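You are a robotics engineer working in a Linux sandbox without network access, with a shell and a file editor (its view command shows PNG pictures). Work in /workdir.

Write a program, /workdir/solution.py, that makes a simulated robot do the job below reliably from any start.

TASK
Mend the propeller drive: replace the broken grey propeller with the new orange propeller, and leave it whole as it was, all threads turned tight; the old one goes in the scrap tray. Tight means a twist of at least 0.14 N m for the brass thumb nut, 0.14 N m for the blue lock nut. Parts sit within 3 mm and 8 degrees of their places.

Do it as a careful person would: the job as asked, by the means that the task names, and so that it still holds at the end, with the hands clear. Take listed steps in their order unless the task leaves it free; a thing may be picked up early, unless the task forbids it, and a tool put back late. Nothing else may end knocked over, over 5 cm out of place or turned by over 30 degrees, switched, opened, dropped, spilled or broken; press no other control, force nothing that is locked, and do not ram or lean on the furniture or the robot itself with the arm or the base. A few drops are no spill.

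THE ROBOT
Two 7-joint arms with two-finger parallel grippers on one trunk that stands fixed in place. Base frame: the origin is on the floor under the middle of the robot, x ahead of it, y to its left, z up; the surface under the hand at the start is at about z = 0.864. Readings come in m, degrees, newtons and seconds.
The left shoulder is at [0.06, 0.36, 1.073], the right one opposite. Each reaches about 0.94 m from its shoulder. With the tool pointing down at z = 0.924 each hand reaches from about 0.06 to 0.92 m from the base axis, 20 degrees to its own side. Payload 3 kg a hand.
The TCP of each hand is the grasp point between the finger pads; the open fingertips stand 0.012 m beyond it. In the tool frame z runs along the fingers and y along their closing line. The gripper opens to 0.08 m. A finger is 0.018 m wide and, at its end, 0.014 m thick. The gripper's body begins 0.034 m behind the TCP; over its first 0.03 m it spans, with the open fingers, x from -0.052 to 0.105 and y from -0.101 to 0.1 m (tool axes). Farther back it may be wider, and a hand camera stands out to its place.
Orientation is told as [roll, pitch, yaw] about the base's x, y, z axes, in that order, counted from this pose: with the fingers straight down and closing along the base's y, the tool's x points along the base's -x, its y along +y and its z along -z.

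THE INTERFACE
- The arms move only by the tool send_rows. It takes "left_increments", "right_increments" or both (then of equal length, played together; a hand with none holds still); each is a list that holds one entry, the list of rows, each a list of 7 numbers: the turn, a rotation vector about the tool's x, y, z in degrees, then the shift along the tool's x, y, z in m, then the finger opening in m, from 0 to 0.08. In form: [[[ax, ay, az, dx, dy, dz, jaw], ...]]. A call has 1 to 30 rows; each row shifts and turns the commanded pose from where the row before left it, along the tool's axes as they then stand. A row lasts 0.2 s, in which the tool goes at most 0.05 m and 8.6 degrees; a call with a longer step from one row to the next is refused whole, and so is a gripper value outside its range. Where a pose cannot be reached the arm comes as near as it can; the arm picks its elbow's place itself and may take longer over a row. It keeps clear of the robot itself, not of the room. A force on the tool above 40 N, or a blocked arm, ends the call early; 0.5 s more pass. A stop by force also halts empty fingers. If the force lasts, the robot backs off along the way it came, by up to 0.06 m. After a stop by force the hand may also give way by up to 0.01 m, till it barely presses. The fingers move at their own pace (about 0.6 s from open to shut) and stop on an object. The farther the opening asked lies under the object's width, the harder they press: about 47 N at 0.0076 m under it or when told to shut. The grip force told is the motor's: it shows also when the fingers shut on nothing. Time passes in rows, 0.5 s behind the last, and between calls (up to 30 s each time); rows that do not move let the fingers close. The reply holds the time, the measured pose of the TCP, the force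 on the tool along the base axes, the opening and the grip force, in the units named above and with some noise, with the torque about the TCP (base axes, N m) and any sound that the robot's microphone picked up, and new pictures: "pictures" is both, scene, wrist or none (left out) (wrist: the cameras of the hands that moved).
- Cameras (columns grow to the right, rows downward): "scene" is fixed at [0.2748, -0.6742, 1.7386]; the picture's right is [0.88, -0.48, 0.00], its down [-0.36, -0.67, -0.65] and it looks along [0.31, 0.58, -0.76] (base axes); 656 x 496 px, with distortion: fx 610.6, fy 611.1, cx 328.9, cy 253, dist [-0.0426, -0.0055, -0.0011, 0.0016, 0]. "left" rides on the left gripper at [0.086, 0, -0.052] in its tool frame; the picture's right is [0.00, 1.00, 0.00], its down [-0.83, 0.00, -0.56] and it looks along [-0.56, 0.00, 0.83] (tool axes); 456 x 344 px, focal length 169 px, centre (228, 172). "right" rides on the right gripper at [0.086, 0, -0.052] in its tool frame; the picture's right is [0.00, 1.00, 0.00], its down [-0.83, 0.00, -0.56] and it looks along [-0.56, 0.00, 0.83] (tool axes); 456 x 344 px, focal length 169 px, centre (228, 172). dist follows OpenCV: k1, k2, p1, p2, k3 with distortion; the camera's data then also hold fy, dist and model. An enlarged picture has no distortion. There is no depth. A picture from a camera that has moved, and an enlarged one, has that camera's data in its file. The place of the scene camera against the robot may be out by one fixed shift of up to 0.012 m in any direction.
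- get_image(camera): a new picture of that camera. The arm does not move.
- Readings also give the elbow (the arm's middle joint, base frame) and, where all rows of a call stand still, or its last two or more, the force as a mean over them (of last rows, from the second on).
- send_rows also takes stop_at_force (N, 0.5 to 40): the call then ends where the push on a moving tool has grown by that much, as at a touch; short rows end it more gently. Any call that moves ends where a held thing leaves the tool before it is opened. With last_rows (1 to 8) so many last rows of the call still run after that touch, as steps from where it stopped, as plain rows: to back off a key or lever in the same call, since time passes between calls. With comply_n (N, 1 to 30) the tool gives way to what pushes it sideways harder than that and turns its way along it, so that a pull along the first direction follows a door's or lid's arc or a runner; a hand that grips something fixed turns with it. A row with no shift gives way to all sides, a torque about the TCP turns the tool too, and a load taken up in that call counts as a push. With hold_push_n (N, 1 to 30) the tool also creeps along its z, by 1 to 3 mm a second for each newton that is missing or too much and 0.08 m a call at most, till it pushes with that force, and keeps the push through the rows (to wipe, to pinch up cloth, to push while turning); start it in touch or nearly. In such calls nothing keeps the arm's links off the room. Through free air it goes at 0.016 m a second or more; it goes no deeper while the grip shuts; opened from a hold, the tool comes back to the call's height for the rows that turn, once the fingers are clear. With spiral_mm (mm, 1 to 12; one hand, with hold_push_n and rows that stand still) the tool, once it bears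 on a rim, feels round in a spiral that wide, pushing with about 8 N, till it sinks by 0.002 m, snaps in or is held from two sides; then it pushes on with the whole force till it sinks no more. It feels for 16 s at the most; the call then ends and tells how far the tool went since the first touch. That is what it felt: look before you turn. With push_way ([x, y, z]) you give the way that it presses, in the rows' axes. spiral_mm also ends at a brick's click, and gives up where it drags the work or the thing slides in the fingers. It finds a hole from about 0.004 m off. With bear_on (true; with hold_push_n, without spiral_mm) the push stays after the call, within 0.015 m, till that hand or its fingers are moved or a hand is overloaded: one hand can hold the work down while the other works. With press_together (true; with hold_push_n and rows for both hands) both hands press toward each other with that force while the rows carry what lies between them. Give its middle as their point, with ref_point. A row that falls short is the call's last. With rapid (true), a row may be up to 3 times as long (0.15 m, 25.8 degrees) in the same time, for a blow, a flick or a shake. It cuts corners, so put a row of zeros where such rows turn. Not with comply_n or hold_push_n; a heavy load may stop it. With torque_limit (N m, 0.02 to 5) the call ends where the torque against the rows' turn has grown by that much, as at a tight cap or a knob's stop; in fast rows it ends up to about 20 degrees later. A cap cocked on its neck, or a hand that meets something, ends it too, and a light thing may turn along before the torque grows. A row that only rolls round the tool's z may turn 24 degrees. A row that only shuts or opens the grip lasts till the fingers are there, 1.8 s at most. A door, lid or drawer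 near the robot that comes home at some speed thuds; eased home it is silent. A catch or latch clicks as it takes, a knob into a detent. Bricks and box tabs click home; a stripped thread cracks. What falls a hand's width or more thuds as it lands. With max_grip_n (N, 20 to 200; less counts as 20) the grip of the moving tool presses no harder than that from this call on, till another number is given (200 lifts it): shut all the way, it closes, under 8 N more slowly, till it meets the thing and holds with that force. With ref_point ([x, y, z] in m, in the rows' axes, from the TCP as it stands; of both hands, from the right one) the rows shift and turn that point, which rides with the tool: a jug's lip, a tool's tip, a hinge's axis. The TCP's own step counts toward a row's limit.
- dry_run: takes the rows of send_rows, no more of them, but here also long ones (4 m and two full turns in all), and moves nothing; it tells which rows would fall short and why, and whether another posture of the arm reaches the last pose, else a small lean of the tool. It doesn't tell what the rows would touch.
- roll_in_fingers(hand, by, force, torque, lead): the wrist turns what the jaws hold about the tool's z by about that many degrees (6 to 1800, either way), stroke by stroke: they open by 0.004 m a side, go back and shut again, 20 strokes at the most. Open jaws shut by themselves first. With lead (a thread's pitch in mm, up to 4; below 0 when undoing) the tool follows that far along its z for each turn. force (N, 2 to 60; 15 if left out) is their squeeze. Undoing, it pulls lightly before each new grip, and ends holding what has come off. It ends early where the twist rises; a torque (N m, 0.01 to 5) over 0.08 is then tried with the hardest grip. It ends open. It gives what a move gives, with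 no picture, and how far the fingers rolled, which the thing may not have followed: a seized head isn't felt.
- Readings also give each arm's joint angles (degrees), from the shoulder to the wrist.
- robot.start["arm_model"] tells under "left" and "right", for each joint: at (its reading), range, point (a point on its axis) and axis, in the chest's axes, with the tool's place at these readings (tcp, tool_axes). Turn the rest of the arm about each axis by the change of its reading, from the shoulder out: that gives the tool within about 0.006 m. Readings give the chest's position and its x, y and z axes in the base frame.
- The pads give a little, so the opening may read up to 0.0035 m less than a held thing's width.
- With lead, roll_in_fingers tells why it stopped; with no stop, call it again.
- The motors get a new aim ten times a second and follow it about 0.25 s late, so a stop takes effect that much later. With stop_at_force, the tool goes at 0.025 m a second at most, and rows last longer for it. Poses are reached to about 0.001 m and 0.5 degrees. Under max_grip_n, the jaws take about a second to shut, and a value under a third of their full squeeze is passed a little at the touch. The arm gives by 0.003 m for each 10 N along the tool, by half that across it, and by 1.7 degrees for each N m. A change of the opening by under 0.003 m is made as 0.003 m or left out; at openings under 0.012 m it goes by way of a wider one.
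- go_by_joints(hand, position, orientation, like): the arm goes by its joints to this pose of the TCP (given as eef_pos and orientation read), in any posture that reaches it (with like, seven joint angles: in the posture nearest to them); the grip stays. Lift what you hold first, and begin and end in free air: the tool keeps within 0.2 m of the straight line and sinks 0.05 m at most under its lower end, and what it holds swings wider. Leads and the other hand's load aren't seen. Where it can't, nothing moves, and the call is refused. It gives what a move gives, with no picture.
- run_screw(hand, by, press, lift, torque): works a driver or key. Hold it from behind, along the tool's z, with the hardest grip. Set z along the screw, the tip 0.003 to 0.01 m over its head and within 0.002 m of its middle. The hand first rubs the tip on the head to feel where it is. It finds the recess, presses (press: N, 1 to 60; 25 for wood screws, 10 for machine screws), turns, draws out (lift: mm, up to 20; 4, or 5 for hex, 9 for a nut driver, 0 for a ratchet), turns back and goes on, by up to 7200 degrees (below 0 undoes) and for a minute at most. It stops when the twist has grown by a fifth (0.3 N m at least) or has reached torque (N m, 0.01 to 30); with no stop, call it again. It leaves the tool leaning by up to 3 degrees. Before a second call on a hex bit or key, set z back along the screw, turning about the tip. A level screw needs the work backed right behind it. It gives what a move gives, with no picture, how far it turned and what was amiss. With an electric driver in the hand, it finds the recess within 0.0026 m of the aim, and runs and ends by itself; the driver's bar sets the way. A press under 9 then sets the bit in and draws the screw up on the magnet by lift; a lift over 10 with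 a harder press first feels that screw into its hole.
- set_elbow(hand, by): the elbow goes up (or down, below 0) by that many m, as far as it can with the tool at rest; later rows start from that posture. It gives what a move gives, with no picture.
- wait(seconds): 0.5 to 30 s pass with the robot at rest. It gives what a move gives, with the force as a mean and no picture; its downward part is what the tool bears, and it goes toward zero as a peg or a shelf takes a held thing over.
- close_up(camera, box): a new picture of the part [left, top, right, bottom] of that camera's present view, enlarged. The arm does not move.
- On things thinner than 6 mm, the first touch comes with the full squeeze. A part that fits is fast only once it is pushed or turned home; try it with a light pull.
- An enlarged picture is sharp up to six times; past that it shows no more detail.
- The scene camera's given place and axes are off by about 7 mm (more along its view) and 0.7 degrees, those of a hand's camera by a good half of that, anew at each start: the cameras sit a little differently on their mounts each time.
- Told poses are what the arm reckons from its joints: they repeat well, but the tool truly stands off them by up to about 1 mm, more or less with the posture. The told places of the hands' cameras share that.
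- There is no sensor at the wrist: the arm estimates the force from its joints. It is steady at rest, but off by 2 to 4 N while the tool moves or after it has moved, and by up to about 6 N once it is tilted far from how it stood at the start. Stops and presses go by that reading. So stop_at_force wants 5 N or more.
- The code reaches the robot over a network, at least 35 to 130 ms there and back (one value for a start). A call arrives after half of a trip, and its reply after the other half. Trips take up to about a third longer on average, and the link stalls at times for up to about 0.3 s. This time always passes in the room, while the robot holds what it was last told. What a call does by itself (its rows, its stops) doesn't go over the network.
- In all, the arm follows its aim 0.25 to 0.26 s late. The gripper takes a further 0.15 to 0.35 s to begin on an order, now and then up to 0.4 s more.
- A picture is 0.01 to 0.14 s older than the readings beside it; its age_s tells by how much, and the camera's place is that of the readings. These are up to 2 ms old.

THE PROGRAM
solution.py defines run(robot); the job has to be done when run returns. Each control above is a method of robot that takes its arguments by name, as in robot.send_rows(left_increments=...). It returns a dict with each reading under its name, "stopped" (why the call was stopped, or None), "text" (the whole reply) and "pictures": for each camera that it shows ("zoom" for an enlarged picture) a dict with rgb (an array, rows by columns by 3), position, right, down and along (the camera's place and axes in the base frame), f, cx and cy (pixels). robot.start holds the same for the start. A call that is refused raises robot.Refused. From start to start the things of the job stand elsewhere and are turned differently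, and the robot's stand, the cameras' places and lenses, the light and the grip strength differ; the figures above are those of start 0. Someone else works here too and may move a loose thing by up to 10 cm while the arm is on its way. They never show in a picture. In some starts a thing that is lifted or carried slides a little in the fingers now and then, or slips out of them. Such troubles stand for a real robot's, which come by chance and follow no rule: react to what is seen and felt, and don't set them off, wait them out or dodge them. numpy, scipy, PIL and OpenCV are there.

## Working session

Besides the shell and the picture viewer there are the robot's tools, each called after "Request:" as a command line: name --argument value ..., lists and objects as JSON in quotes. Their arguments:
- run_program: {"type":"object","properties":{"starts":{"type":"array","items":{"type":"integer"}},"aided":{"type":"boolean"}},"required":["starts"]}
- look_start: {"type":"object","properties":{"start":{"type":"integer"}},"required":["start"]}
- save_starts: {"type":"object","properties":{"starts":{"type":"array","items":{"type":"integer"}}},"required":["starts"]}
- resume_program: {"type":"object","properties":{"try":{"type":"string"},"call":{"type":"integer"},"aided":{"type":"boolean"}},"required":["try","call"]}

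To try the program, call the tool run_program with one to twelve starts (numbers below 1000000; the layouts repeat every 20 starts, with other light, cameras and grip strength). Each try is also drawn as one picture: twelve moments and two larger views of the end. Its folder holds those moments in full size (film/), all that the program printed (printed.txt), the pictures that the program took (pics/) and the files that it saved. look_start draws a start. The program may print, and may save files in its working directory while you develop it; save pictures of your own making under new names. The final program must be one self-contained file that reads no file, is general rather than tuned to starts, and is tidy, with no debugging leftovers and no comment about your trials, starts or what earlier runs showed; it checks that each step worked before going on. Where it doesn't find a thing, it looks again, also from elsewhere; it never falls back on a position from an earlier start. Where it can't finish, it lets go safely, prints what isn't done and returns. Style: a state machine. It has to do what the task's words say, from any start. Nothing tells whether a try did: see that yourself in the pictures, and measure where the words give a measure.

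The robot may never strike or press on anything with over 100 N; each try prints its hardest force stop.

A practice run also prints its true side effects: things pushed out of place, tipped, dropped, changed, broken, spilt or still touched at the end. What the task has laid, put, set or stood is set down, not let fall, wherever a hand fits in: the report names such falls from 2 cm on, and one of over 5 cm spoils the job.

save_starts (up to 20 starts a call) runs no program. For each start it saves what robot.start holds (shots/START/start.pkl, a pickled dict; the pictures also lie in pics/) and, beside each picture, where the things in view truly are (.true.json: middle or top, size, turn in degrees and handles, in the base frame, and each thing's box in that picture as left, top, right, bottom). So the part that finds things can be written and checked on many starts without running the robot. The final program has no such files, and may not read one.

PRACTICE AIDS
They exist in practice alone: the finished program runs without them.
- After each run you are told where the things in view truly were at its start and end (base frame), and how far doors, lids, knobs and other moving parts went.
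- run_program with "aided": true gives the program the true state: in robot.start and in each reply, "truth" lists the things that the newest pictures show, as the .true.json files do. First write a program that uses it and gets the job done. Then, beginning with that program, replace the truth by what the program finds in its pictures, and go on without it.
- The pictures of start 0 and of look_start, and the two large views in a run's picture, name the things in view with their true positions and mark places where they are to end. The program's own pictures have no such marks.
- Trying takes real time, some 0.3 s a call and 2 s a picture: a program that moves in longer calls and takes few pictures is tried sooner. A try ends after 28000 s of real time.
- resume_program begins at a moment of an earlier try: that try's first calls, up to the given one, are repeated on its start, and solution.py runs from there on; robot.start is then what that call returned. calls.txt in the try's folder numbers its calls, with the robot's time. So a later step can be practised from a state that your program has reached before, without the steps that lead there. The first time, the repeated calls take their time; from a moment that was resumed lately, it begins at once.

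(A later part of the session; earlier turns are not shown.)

View /workdir/tmp/m1.png

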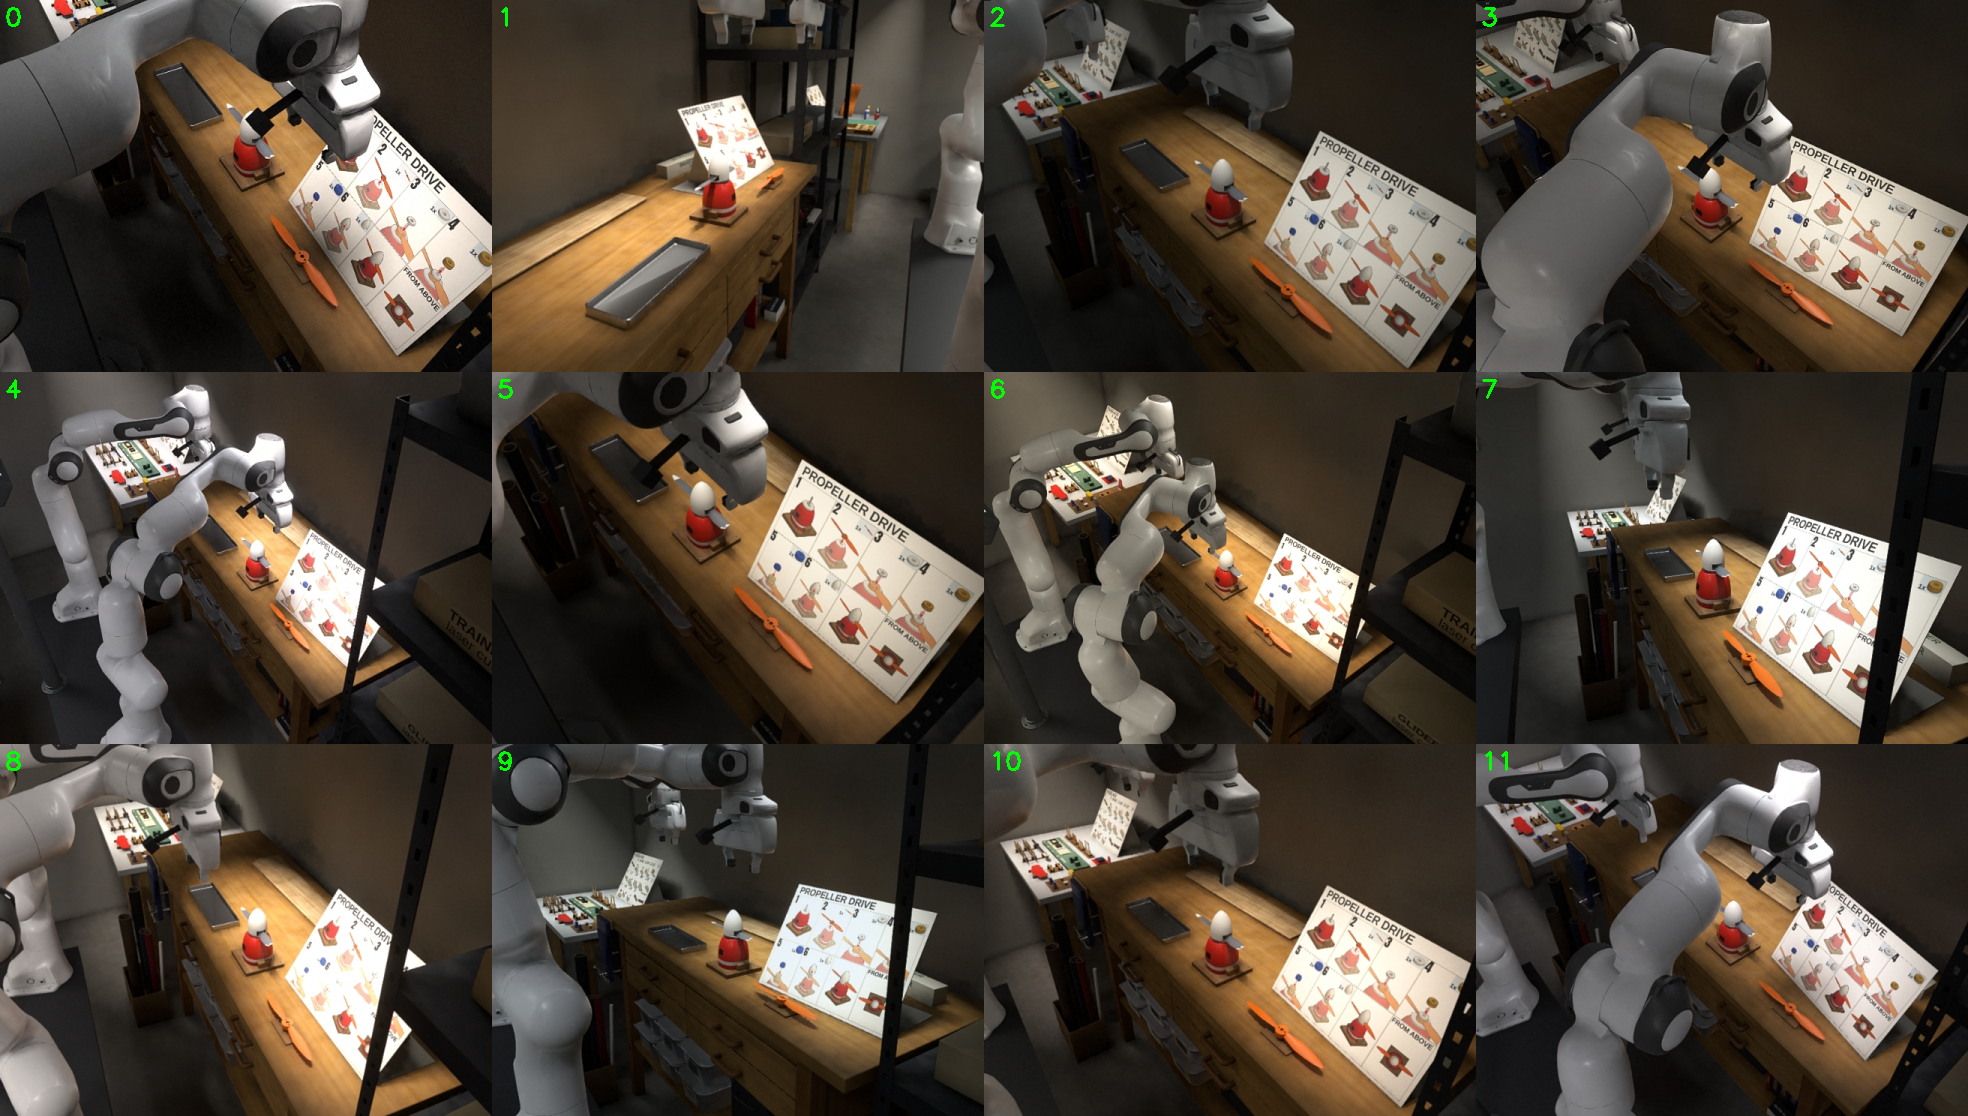

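View /workdir/tmp/m2.png

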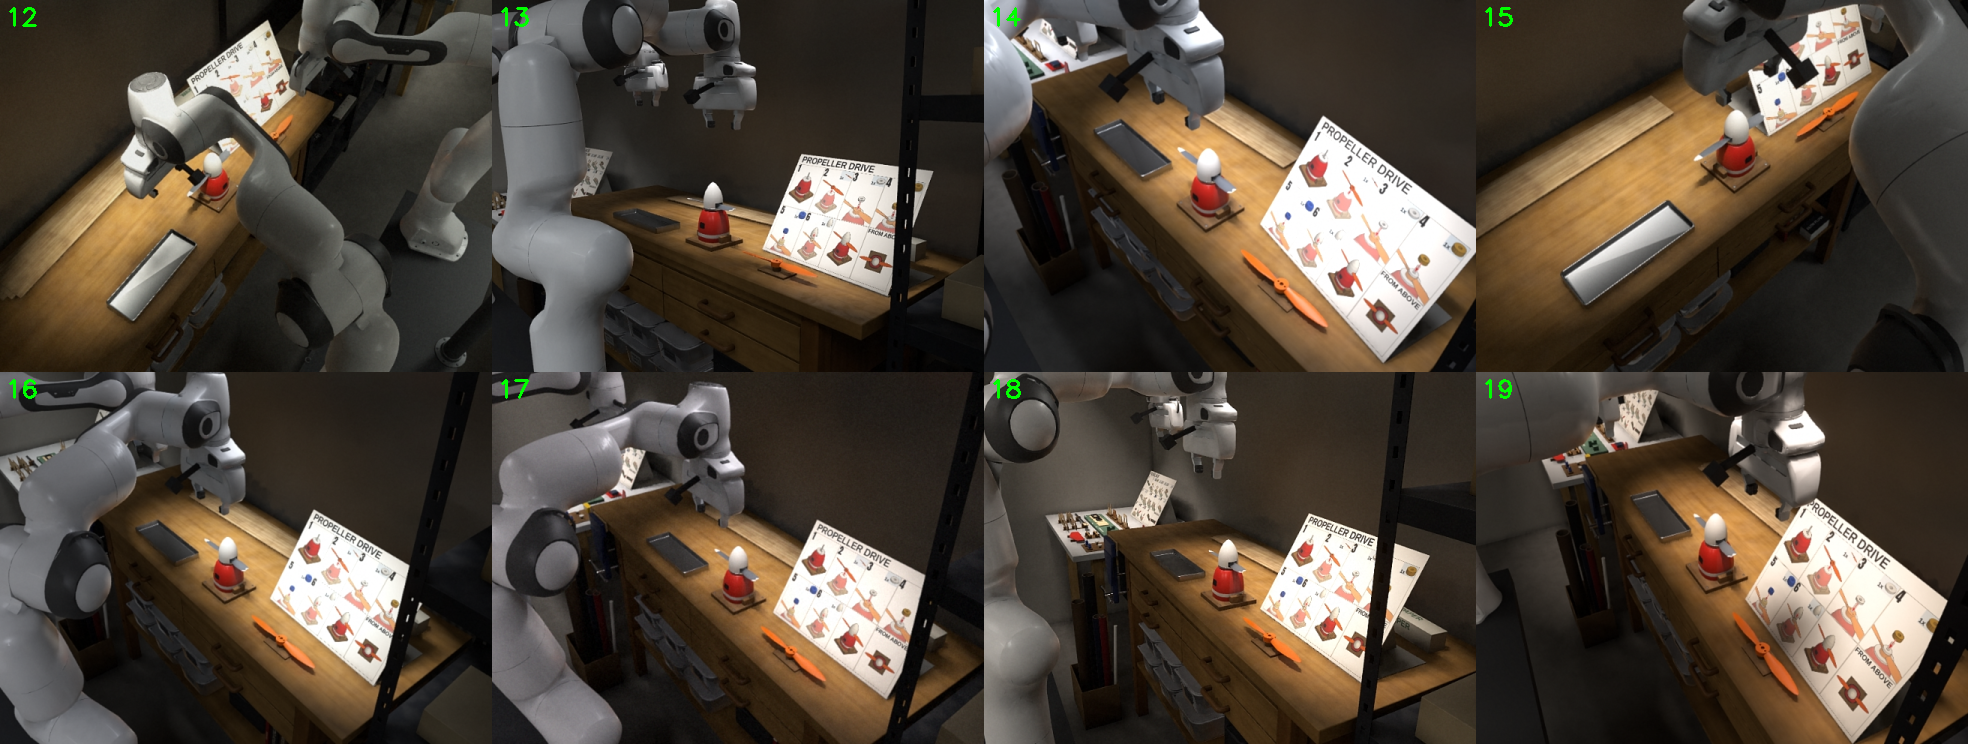

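```bash
cd /workdir; cat > lib0.py <<'EOF'
import numpy as np, cv2, pickle
from scipy.spatial.transform import Rotation as Rot
R0 = np.diag([-1., 1., -1.])
def rpy(o):
    return Rot.from_euler('xyz', o, degrees=True).as_matrix() @ R0
def to_rpy(R):
    return Rot.from_matrix(R @ R0).as_euler('xyz', degrees=True)
def down(yaw, pitch=0.):
    return Rot.from_euler('z', yaw, degrees=True).as_matrix() @ Rot.from_euler('y', pitch, degrees=True).as_matrix() @ R0
class X:
    def __init__(s, robot):
        s.r = robot; s.last = robot.start; s.n = 0
        s.jaw = {h: min(0.08, robot.start[h + '_width']) for h in ('left', 'right')}
    def pose(s, h):
        return np.array(s.last[h + '_eef_pos']), rpy(s.last[h + '_orientation'])
    def show(s, h, tag=''):
        l = s.last
        print(tag, 't', l['t'], h, l[h+'_eef_pos'], l[h+'_orientation'], 'F', l[h+'_contact_force'], 'T', l[h+'_wrist_torque'], 'w', l[h+'_width'], 'g', l[h+'_grasp_force'], 'J', l[h+'_joint angles'], 'stop', l['stopped'])
        extra = [x for x in l['text'].split('\n') if not x.startswith(('t:', 'left_', 'right_', 'chest'))]
        if extra: print('    ', extra)
    def rows(s, h, rows, **kw):
        s.last = s.r.send_rows(**{h + '_increments': [[list(map(float, r)) for r in rows]]}, **kw)
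        s.jaw[h] = rows[-1][6]
        return s.last
    def mk(s, h, p=None, R=None, jaw=None, step=0.04, ang=8.):
        p0, Rc = s.pose(h)
        p = p0 if p is None else np.array(p, float); R = Rc if R is None else R
        jaw = s.jaw[h] if jaw is None else jaw
        rv = Rot.from_matrix(Rc.T @ R).as_rotvec()
        n = int(max(1, np.ceil(np.linalg.norm(p - p0) / step), np.ceil(np.degrees(np.linalg.norm(rv)) / ang)))
        dR = Rot.from_rotvec(rv / n).as_matrix(); out = []
        for i in range(n):
            out.append([*np.degrees(rv / n), *(Rc.T @ (p - p0) / n), jaw]); Rc = Rc @ dR
        return out
    def move(s, h, p=None, R=None, jaw=None, step=0.04, ang=8., tag='', **kw):
        out = s.mk(h, p, R, jaw, step, ang)
        for i in range(0, len(out), 30):
            s.rows(h, out[i:i+30], **kw)
            if s.last['stopped']: break
        s.show(h, 'move ' + tag)
        return s.last
    def grip(s, h, jaw, **kw):
        s.rows(h, [[0,0,0,0,0,0,jaw]], **kw); s.show(h, 'grip')
    def call(s, name, h, **kw):
        s.last = getattr(s.r, name)(**kw); s.show(h, name); return s.last
    def keep(s, name, r, key):
        p = r['pictures'][key]
        pickle.dump({'pic': p, 'truth': r.get('truth'), 'read': {k: v for k, v in s.last.items() if k not in ('pictures', 'arm_model')}}, open(name + '.pkl', 'wb'))
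        cv2.imwrite(name + '.png', p['rgb'][:, :, ::-1])
        return p
    def img(s, cam, name):
        return s.keep(name, s.r.get_image(camera=cam), cam)
    def zoom(s, cam, box, name):
        return s.keep(name, s.r.close_up(camera=cam, box=[int(round(b)) for b in box]), 'zoom')
    def cam(s, h):
        p, R = s.pose(h)
        return dict(position=p + R @ [0.086, 0, -0.052], right=R @ [0, 1., 0], down=R @ [-0.827, 0, -0.5623], along=R @ [-0.5623, 0, 0.827], f=168.9, cx=228., cy=172.)
    def zoom_at(s, cam, P, half, name):
        c = s.r.start['pictures']['scene'] if cam == 'scene' else s.cam(cam)
        W, H = (656, 496) if cam == 'scene' else (456, 344)
        u, v = proj(c, P); d = (np.array(P) - c['position']) @ c['along']
        hh = min(max(half / d * c['f'], H / 12), H / 2); hw = hh * W / H
        u = np.clip(u, hw, W - hw); v = np.clip(v, hh, H - hh)
        return s.zoom(cam, [u - hw, v - hh, u + hw, v + hh], name)
def proj(c, P):
    d = np.array(P, float) - c['position']; z = d @ c['along']
    return np.stack([c['cx'] + c['f'] * (d @ c['right']) / z, c['cy'] + c['f'] * (d @ c['down']) / z], -1)
EOF
cat > e1.py <<'EOF'
def run(robot):
    x = X(robot)
    x.zoom('scene', [370, 150, 656, 480], 'leaf_all')
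    x.zoom_at('scene', [0.675, 0.02, 0.96], 0.11, 'drive_scene')
    x.zoom_at('scene', [0.63, -0.28, 0.89], 0.08, 'prop_scene')
    # leaflet from the right hand
    x.move('right', [0.55, -0.32, 1.15], down(0, -15))
    x.img('right', 'r_full')
    for i, P in enumerate([[0.83,-0.20,1.05],[0.83,-0.32,1.05],[0.83,-0.44,1.05],[0.75,-0.20,0.93],[0.75,-0.32,0.93],[0.75,-0.44,0.93]]):
        x.zoom_at('right', P, 0.075, 'leaf%d' % i)
    x.move('right', [0.63, -0.28, 1.05], down(0, 0))
    x.zoom_at('right', [0.63, -0.28, 0.89], 0.03, 'prop_hand')
    x.move('right', [0.50, -0.28, 1.25], down(0, 0))
    x.move('left', [0.56, 0.02, 1.10], down(0, -15))
    x.img('left', 'l_full')
    x.zoom_at('left', [0.675, 0.02, 0.97], 0.09, 'drive_hand')
    x.zoom_at('left', [0.675, 0.02, 1.0], 0.05, 'drive_hand2')
EOF
cat lib0.py e1.py > solution.py
```

```text
(no output)
```

Request:
run_program --starts '[14]' --aided true

```text
start 14: the program ran to its end; ended at 8 s after 18 calls; force stops 0; side effects: none; picture: runs/003_start14/film.png
truly, at the start (base frame, m): new orange propeller middle [0.63, -0.28, 0.89], turned -90.0 degrees; spinner cone middle [0.675, 0.02, 1.013], turned -90.0 degrees; broken grey propeller middle [0.675, 0.038, 0.982], turned -90.0 degrees; scrap tray top [0.645, 0.36, 0.868], turned -90.0 degrees
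truly, at the end (base frame, m): new orange propeller middle [0.63, -0.28, 0.89], turned -90.0 degrees; spinner cone middle [0.675, 0.02, 1.013], turned -90.0 degrees; broken grey propeller middle [0.675, 0.038, 0.982], turned -90.0 degrees; scrap tray top [0.645, 0.36, 0.868], turned -90.0 degrees; propeller leaflet middle [0.792, -0.328, 0.997], turned -99.0 degrees; scrap tray middle [0.645, 0.36, 0.875], turned -90.0 degrees; upper right workbench drawer middle [0.732, -0.119, 0.72], slid to 0.0 (shut 0.0, open 0.3)
truly, parts that move: upper right workbench drawer slides from 0 (shut) to 300 (open) mm: 0 at the start, 0 to 0 on the way, 0 at the end
move  t 2.2 right [0.5488, -0.3202, 1.1503] [0.2, -15.0, 0.1] F [0.1, 1.4, 0.3] T [-0.32, -0.01, -0.14] w 0.08 g 0.0 J [12.0, -20.8, -6.4, 133.1, -4.4, 52.7, 7.8] stop None
     ["right joints allow a turn about the tool's z of: [120.0, -250.0]"]
move  t 4.0 right [0.6312, -0.2797, 1.0495] [0.0, 0.2, -0.3] F [0.7, 0.1, -0.6] T [-0.14, 0.0, -0.04] w 0.08 g 0.0 J [13.3, 6.3, -5.4, 113.9, 0.7, 60.1, 7.8] stop None
     ["right joints allow a turn about the tool's z of: [110.0, -210.0]"]
move  t 5.8 right [0.4992, -0.2804, 1.2493] [-0.3, -0.3, 0.2] F [2.2, 0.3, -1.3] T [-0.07, 0.18, 0.03] w 0.08 g 0.1 J [13.9, -20.2, -2.8, 113.8, -1.4, 86.1, 11.2] stop None
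     ["right joints allow a turn about the tool's z of: [110.0, -230.0]"]
move  t 8.0 left [0.5596, 0.0205, 1.101] [-0.1, -14.8, -0.1] F [-1.3, -0.3, 0.3] T [-0.07, 0.1, 0.04] w 0.08 g 0.1 J [14.0, 2.6, 22.4, 114.5, -12.2, 51.6, 42.8] stop None
     ["left joints allow a turn about the tool's z of: [250.0, -70.0]"]
```

```bash
cd /workdir; ls runs/003_start14 runs/003_start14/*/ | head -80; cat runs/003_start14/calls.txt | cut -c1-200
```

```text
runs/003_start14:
calls.txt
drive_hand.pkl
drive_hand.png
drive_hand2.pkl
drive_hand2.png
drive_scene.pkl
drive_scene.png
film
film.png
l_full.pkl
l_full.png
leaf0.pkl
leaf0.png
leaf1.pkl
leaf1.png
leaf2.pkl
leaf2.png
leaf3.pkl
leaf3.png
leaf4.pkl
leaf4.png
leaf5.pkl
leaf5.png
leaf_all.pkl
leaf_all.png
pics
printed.txt
prop_hand.pkl
prop_hand.png
prop_scene.pkl
prop_scene.png
r_full.pkl
r_full.png
solution.py

runs/003_start14/film/:
00_0s.png
01_0s.png
02_0s.png
03_6s.png
04_6s.png
05_6s.png
06_6s.png
07_6s.png
08_6s.png
09_8s.png
10_8s.png
11_8s.png

runs/003_start14/pics/:
000_left.json
000_left.png
000_right.json
000_right.png
000_scene.json
000_scene.png
001_zoom.json
001_zoom.png
002_zoom.json
002_zoom.png
003_zoom.json
003_zoom.png
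005_right.json
005_right.png
006_zoom.json
006_zoom.png
007_zoom.json
007_zoom.png
008_zoom.json
008_zoom.png
009_zoom.json
009_zoom.png
010_zoom.json
010_zoom.png
011_zoom.json
011_zoom.png
013_zoom.json
013_zoom.png
017_left.json
1 0.1 s close_up
2 0.1 s close_up
3 0.2 s close_up
4 2.2 s send_rows
5 2.3 s get_image
6 2.4 s close_up
7 2.4 s close_up
8 2.5 s close_up
9 2.5 s close_up
10 2.6 s close_up
11 2.7 s close_up
12 4.0 s send_rows
13 4.1 s close_up
14 5.8 s send_rows
15 8.0 s send_rows
16 8.0 s get_image
17 8.1 s close_up
18 8.2 s close_up
```

View /workdir/runs/003_start14/leaf_all.png

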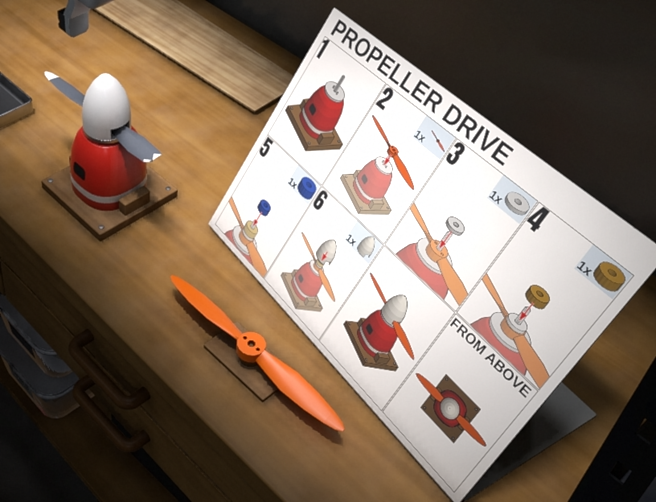

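```bash
cd /workdir; cat > mont.py <<'EOF'
import sys, cv2, numpy as np, os
# mont.py out cols width files...
out, cols, W = sys.argv[1], int(sys.argv[2]), int(sys.argv[3])
ims=[]
for f in sys.argv[4:]:
    im=cv2.imread(f)
    if im is None: print('missing',f); continue
    H=int(W*0.755); s=min(W/im.shape[1],H/im.shape[0])
    im=cv2.resize(im,None,fx=s,fy=s,interpolation=cv2.INTER_AREA if s<1 else cv2.INTER_CUBIC)
    c=np.zeros((H,W,3),np.uint8); c[:im.shape[0],:im.shape[1]]=im[:H,:W]
    cv2.putText(c,'/'.join(f.split('/')[-2:])[-34:],(3,14),0,0.45,(0,255,0),1); ims.append(c)
while len(ims)%cols: ims.append(np.zeros_like(ims[0]))
cv2.imwrite(out,np.vstack([np.hstack(ims[i:i+cols]) for i in range(0,len(ims),cols)]))
EOF
cd runs/003_start14; python3 -c "
import cv2
for n in ['leaf0','leaf_all','drive_hand']: print(cv2.imread(n+'.png').shape)
for i in range(6):
    cv2.imwrite('../../tmp/lf%d.png'%i, cv2.imread('leaf%d.png'%i)[::-1,::-1])
"; cd ../..; python3 mont.py tmp/m.png 3 600 tmp/lf[0-5].png;  python3 mont.py tmp/m2.png 3 600 runs/003_start14/{drive_scene,prop_scene,prop_hand,l_full,drive_hand,drive_hand2}.png
```

```text
(344, 456, 3)
(502, 656, 3)
(344, 456, 3)
```

View /workdir/tmp/m.png

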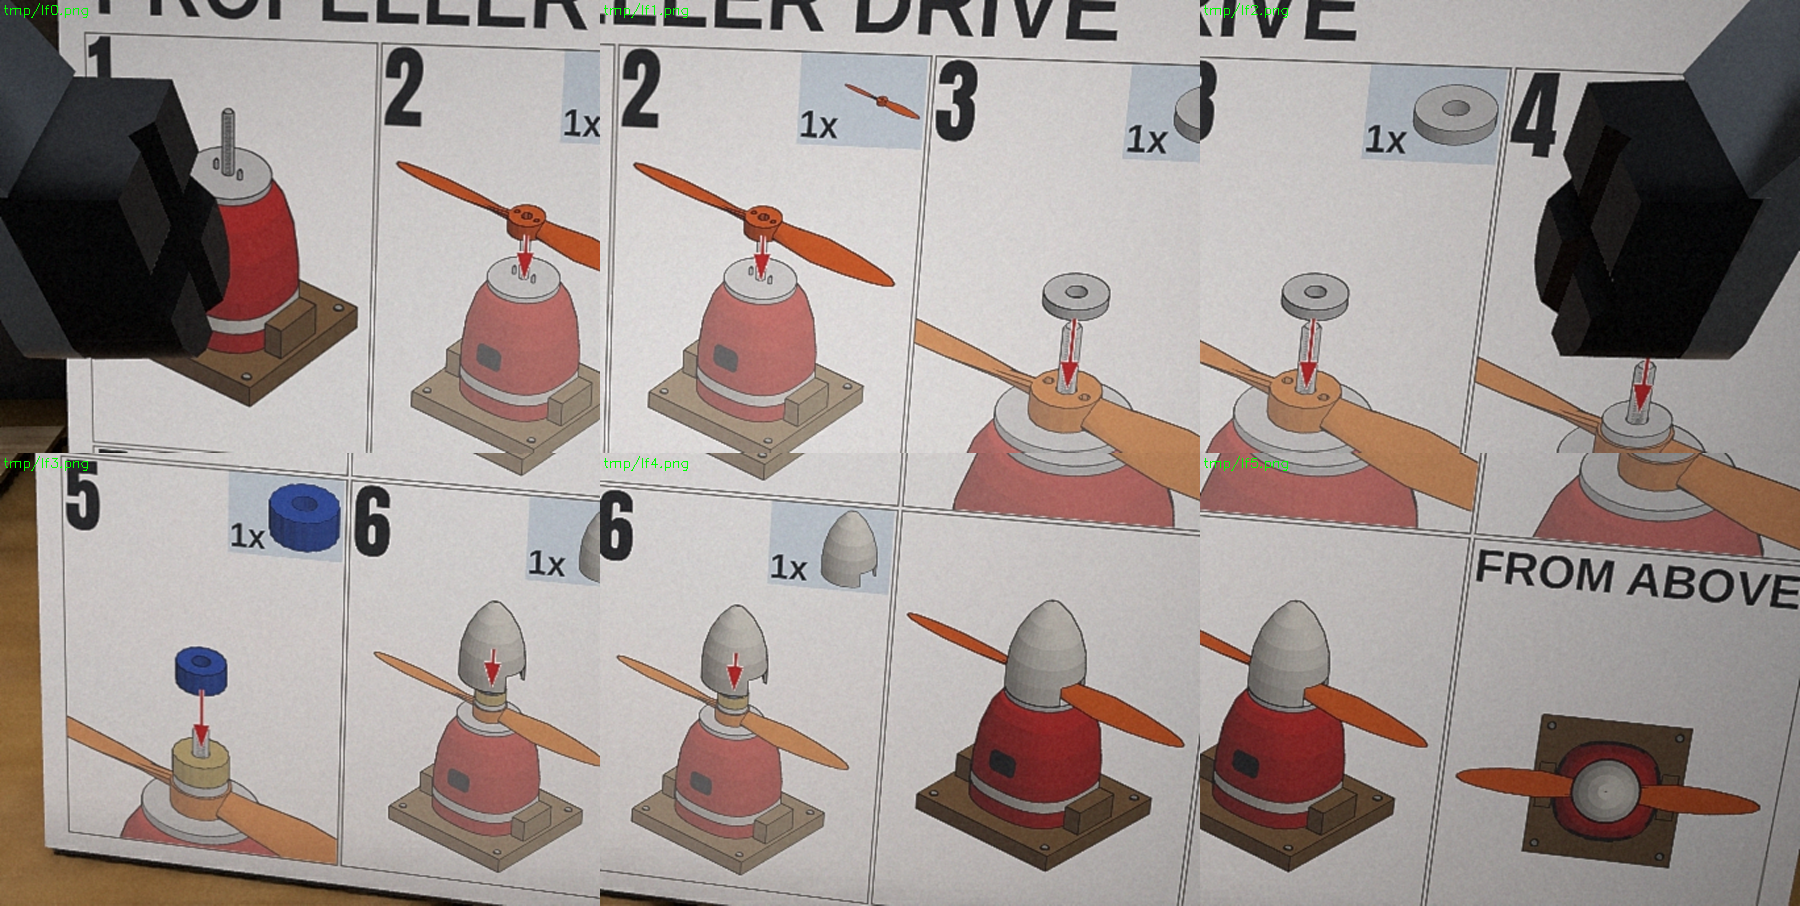

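View /workdir/tmp/m2.png

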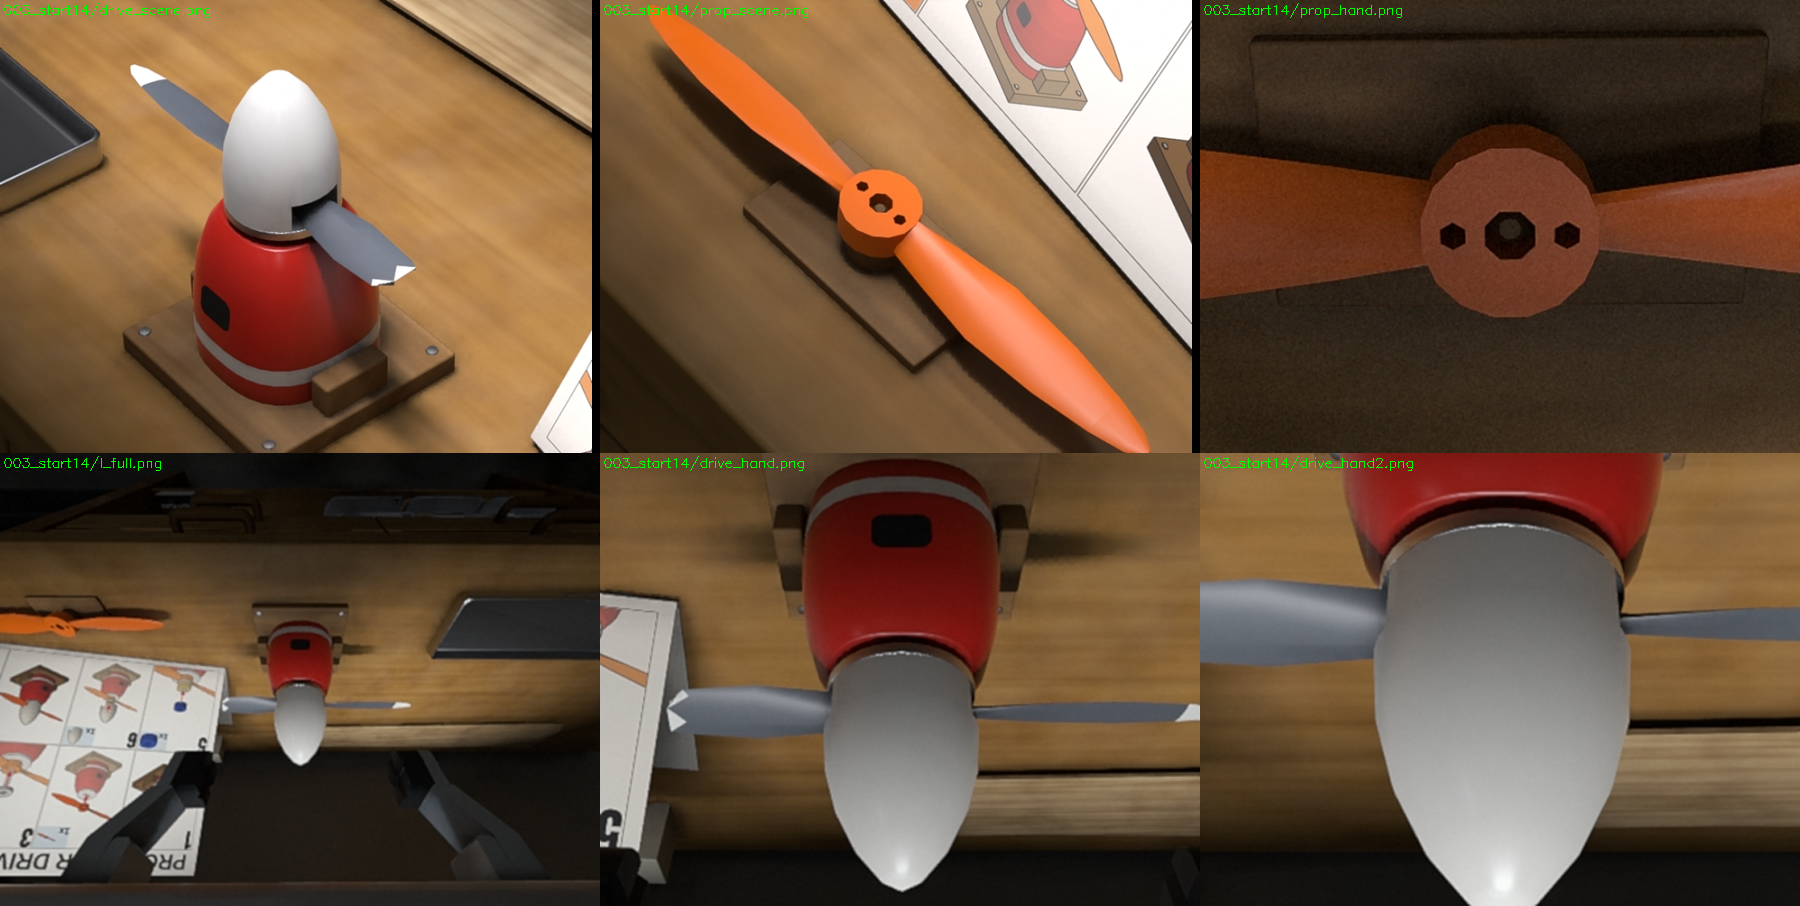

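```bash
cd /workdir; cat >> lib0.py <<'EOF'
def truth(r, names=None):
    t = r.get('truth')
    if isinstance(t, dict): t = t.get('things', t)
    for a in t or []:
        if 'leaflet' in a['name'] or 'tray' in a['name'] or 'drawer' in a['name']: continue
        print('      TRUE', {k: v for k, v in a.items() if k != 'box'})
EOF
cat > e1.py <<'EOF'
def run(robot):
    x = X(robot)
    D = np.array([0.675, 0.02, 0.])
    x.move('right', [0.50, -0.35, 1.25], down(0, 0))
    x.move('left', D + [0, 0, 1.12], down(0))
    x.move('left', D + [0, 0, 1.12], down(0))
    x.move('left', D + [0, 0, 1.06], down(0), step=0.02)
    x.img('left', 'a0')
    x.move('left', D + [0, 0, 1.021], down(0), step=0.01, stop_at_force=6)
    x.img('left', 'a1')
    x.zoom_at('scene', D + [0, 0, 1.0], 0.08, 'a2')
    x.grip('left', 0.0, max_grip_n=30)
    x.img('left', 'a3')
    for i in range(6):
        x.rows('left', [[0, 0, 0, 0, 0, -0.002, 0]]); x.show('left', 'pull')
    x.zoom_at('scene', D + [0, 0, 1.0], 0.08, 'a4')
    x.move('left', D + [0, 0, 1.12], down(0), step=0.01)
    x.img('left', 'a5')
    x.zoom_at('scene', D + [0, 0, 1.0], 0.06, 'a6')
    truth(robot.get_image(camera='scene'))
EOF
cat lib0.py e1.py > solution.py
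```

```text
(no output)
```

Request:
run_program --starts '[14]' --aided true

```text
start 14: the program ran to its end; ended at 19 s after 21 calls; force stops 0; side effects: none; picture: runs/004_start14/film.png
truly, at the start (base frame, m): new orange propeller middle [0.63, -0.28, 0.89], turned -90.0 degrees; spinner cone middle [0.675, 0.02, 1.013], turned -90.0 degrees; broken grey propeller middle [0.675, 0.038, 0.982], turned -90.0 degrees; scrap tray top [0.645, 0.36, 0.868], turned -90.0 degrees
truly, at the end (base frame, m): new orange propeller middle [0.63, -0.28, 0.89], turned -90.0 degrees; propeller washer middle [0.675, 0.02, 0.991], turned -90.0 degrees; brass thumb nut middle [0.675, 0.02, 0.999], turned -90.0 degrees; blue lock nut middle [0.675, 0.02, 1.01], turned -90.0 degrees; spinner cone middle [0.69, -0.156, 0.913], turned -16.0 degrees; broken grey propeller middle [0.675, 0.038, 0.982], turned -90.0 degrees; scrap tray top [0.645, 0.36, 0.868], turned -90.0 degrees; propeller leaflet middle [0.792, -0.328, 0.997], turned -99.0 degrees; scrap tray middle [0.645, 0.36, 0.875], turned -90.0 degrees; upper right workbench drawer middle [0.732, -0.119, 0.72], slid to 0.0 (shut 0.0, open 0.3)
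truly, parts that move: upper right workbench drawer slides from 0 (shut) to 300 (open) mm: 0 at the start, 0 to 0 on the way, 0 at the end; lower right workbench drawer slides from 0 (shut) to 300 (open) mm: 0 at the start, 0 to 0 on the way, 0 at the end
.6, 82.9, -8.2, 67.4, 33.3] stop None
     ["left joints allow a turn about the tool's z of: [260.0, -90.0]"]
pull t 12.9 left [0.6752, 0.0201, 1.0256] [0.2, 0.1, -0.1] F [-0.9, -0.5, -2.7] T [0.1, -0.2, -0.08] w 0.0502 g 25.5 J [17.6, 30.7, 14.6, 82.7, -8.1, 67.7, 33.3] stop None
     ["left joints allow a turn about the tool's z of: [260.0, -90.0]"]
pull t 13.6 left [0.6752, 0.0201, 1.0259] [0.2, 0.1, -0.1] F [-0.7, -0.8, -4.3] T [0.09, -0.19, -0.07] w 0.0502 g 24.5 J [17.6, 30.7, 14.6, 82.6, -8.1, 67.8, 33.3] stop None
     ["left joints allow a turn about the tool's z of: [260.0, -90.0]"]
pull t 15.0 left [0.6754, 0.02, 1.0299] [0.1, 0.0, -0.1] F [-0.6, -0.1, -3.0] T [0.23, 0.03, -0.23] w 0.0478 g 24.8 J [17.6, 30.6, 14.7, 82.3, -8.1, 68.2, 33.2] stop None
     ["left joints allow a turn about the tool's z of: [260.0, -90.0]"]
pull t 15.8 left [0.6754, 0.02, 1.0304] [0.2, 0.1, -0.1] F [-0.6, -0.3, -4.9] T [0.29, 0.06, -0.19] w 0.0476 g 24.0 J [17.6, 30.6, 14.7, 82.2, -8.1, 68.3, 33.2] stop None
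     ["left joints allow a turn about the tool's z of: [260.0, -90.0]"]
move  t 18.3 left [0.674, 0.019, 1.122] [0.2, -0.1, -0.1] F [-1.2, -0.2, -0.6] T [-0.2, -0.09, -0.32] w 0.0374 g 0.1 J [18.5, 28.8, 14.8, 71.5, -7.4, 80.6, 32.7] stop stopped in row 9 (left hand): the held thing left the tool; the commanded pose is now the measured one
     ["left joints allow a turn about the tool's z of: [250.0, -90.0]", 'heard: pop', 'stopped in row 9 (left hand): the held thing left the tool; the commanded pose is now the measured one']
      TRUE {'name': 'new orange propeller', 'centre': [0.63, -0.28, 0.89], 'size': [0.254, 0.029, 0.012], 'yaw': -90.0, 'tilt': 0, 'foot_top_z': [0.884, 0.896]}
      TRUE {'name': 'propeller washer', 'centre': [0.675, 0.02, 0.991], 'size': [0.027, 0.027, 0.005], 'yaw': -90.0, 'tilt': 0, 'foot_top_z': [0.988, 0.993]}
      TRUE {'name': 'brass thumb nut', 'centre': [0.675, 0.02, 0.999], 'size': [0.027, 0.027, 0.011], 'yaw': -90.0, 'tilt': 0, 'foot_top_z': [0.993, 1.004]}
      TRUE {'name': 'blue lock nut', 'centre': [0.675, 0.02, 1.01], 'size': [0.024, 0.024, 0.011], 'yaw': -90.0, 'tilt': 0, 'foot_top_z': [1.004, 1.015]}
      TRUE {'name': 'spinner cone', 'centre': [0.682, -0.154, 0.923], 'size': [0.058, 0.058, 0.074], 'yaw': -18.0, 'tilt': 104, 'foot_top_z': [0.884, 0.962]}
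      TRUE {'name': 'broken grey propeller', 'centre': [0.675, 0.038, 0.982], 'size': [0.217, 0.029, 0.012], 'yaw': -90.0, 'tilt': 0, 'foot_top_z': [0.976, 0.988]}
```

```bash
cd /workdir; grep -v "joints allow.*\]\"\]$" runs/004_start14/printed.txt | cut -c1-200 | head -30;  python3 mont.py tmp/m.png 3 600 runs/004_start14/a[1-6].png
```

```text
move  t 1.8 right [0.4997, -0.35, 1.2493] [0.2, 0.1, 0.0] F [1.3, 1.5, -1.3] T [-0.28, 0.23, -0.13] w 0.08 g 0.0 J [11.3, -21.3, -8.1, 114.5, -2.8, 86.6, 3.9] stop None
move  t 3.9 left [0.6746, 0.02, 1.1203] [0.2, 0.0, -0.1] F [-0.6, 0.3, 0.8] T [-0.1, -0.02, -0.14] w 0.08 g 0.1 J [18.0, 29.0, 15.4, 71.6, -7.6, 80.4, 32.7] stop None
move  t 4.7 left [0.6754, 0.0198, 1.1192] [0.1, -0.1, -0.1] F [-1.3, -0.4, 0.0] T [-0.15, -0.13, -0.01] w 0.08 g 0.1 J [18.0, 29.0, 15.4, 71.7, -7.6, 80.2, 32.7] stop None
move  t 5.8 left [0.6748, 0.0203, 1.0608] [-0.3, 0.2, 0.4] F [-0.1, 0.9, 0.5] T [-0.13, 0.16, 0.2] w 0.08 g 0.1 J [17.4, 29.5, 15.1, 79.6, -7.3, 72.0, 33.2] stop None
move  t 8.1 left [0.6752, 0.0196, 1.0206] [0.1, 0.0, -0.1] F [-1.9, -0.4, 0.9] T [0.1, -0.15, 0.25] w 0.08 g 0.0 J [17.6, 31.0, 14.6, 83.1, -8.2, 67.0, 33.3] stop None
grip t 10.0 left [0.6752, 0.0201, 1.0206] [0.1, 0.0, -0.1] F [-1.5, -0.3, 0.7] T [0.09, -0.17, 0.26] w 0.0534 g 28.6 J [17.6, 30.9, 14.6, 83.2, -8.2, 67.0, 33.3] stop None
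pull t 10.8 left [0.6753, 0.0201, 1.0206] [0.2, 0.1, -0.1] F [-1.2, -0.9, -3.6] T [0.09, -0.2, 0.3] w 0.0534 g 29.1 J [17.6, 30.9, 14.6, 83.1, -8.2, 67.1, 33.3] stop None
pull t 11.6 left [0.6753, 0.02, 1.0235] [0.2, 0.0, -0.1] F [-1.4, 0.4, -3.2] T [-0.06, -0.16, -0.12] w 0.0519 g 22.9 J [17.6, 30.8, 14.6, 82.9, -8.2, 67.4, 33.3] stop None
pull t 12.9 left [0.6752, 0.0201, 1.0256] [0.2, 0.1, -0.1] F [-0.9, -0.5, -2.7] T [0.1, -0.2, -0.08] w 0.0502 g 25.5 J [17.6, 30.7, 14.6, 82.7, -8.1, 67.7, 33.3] stop None
pull t 13.6 left [0.6752, 0.0201, 1.0259] [0.2, 0.1, -0.1] F [-0.7, -0.8, -4.3] T [0.09, -0.19, -0.07] w 0.0502 g 24.5 J [17.6, 30.7, 14.6, 82.6, -8.1, 67.8, 33.3] stop None
pull t 15.0 left [0.6754, 0.02, 1.0299] [0.1, 0.0, -0.1] F [-0.6, -0.1, -3.0] T [0.23, 0.03, -0.23] w 0.0478 g 24.8 J [17.6, 30.6, 14.7, 82.3, -8.1, 68.2, 33.2] stop None
pull t 15.8 left [0.6754, 0.02, 1.0304] [0.2, 0.1, -0.1] F [-0.6, -0.3, -4.9] T [0.29, 0.06, -0.19] w 0.0476 g 24.0 J [17.6, 30.6, 14.7, 82.2, -8.1, 68.3, 33.2] stop None
move  t 18.3 left [0.674, 0.019, 1.122] [0.2, -0.1, -0.1] F [-1.2, -0.2, -0.6] T [-0.2, -0.09, -0.32] w 0.0374 g 0.1 J [18.5, 28.8, 14.8, 71.5, -7.4, 80.6, 32.7] stop stopped in row 9 (left hand): the
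     ["left joints allow a turn about the tool's z of: [250.0, -90.0]", 'heard: pop', 'stopped in row 9 (left hand): the held thing left the tool; the commanded pose is now the measured one']
      TRUE {'name': 'new orange propeller', 'centre': [0.63, -0.28, 0.89], 'size': [0.254, 0.029, 0.012], 'yaw': -90.0, 'tilt': 0, 'foot_top_z': [0.884, 0.896]}
      TRUE {'name': 'propeller washer', 'centre': [0.675, 0.02, 0.991], 'size': [0.027, 0.027, 0.005], 'yaw': -90.0, 'tilt': 0, 'foot_top_z': [0.988, 0.993]}
      TRUE {'name': 'brass thumb nut', 'centre': [0.675, 0.02, 0.999], 'size': [0.027, 0.027, 0.011], 'yaw': -90.0, 'tilt': 0, 'foot_top_z': [0.993, 1.004]}
      TRUE {'name': 'blue lock nut', 'centre': [0.675, 0.02, 1.01], 'size': [0.024, 0.024, 0.011], 'yaw': -90.0, 'tilt': 0, 'foot_top_z': [1.004, 1.015]}
      TRUE {'name': 'spinner cone', 'centre': [0.682, -0.154, 0.923], 'size': [0.058, 0.058, 0.074], 'yaw': -18.0, 'tilt': 104, 'foot_top_z': [0.884, 0.962]}
      TRUE {'name': 'broken grey propeller', 'centre': [0.675, 0.038, 0.982], 'size': [0.217, 0.029, 0.012], 'yaw': -90.0, 'tilt': 0, 'foot_top_z': [0.976, 0.988]}
```

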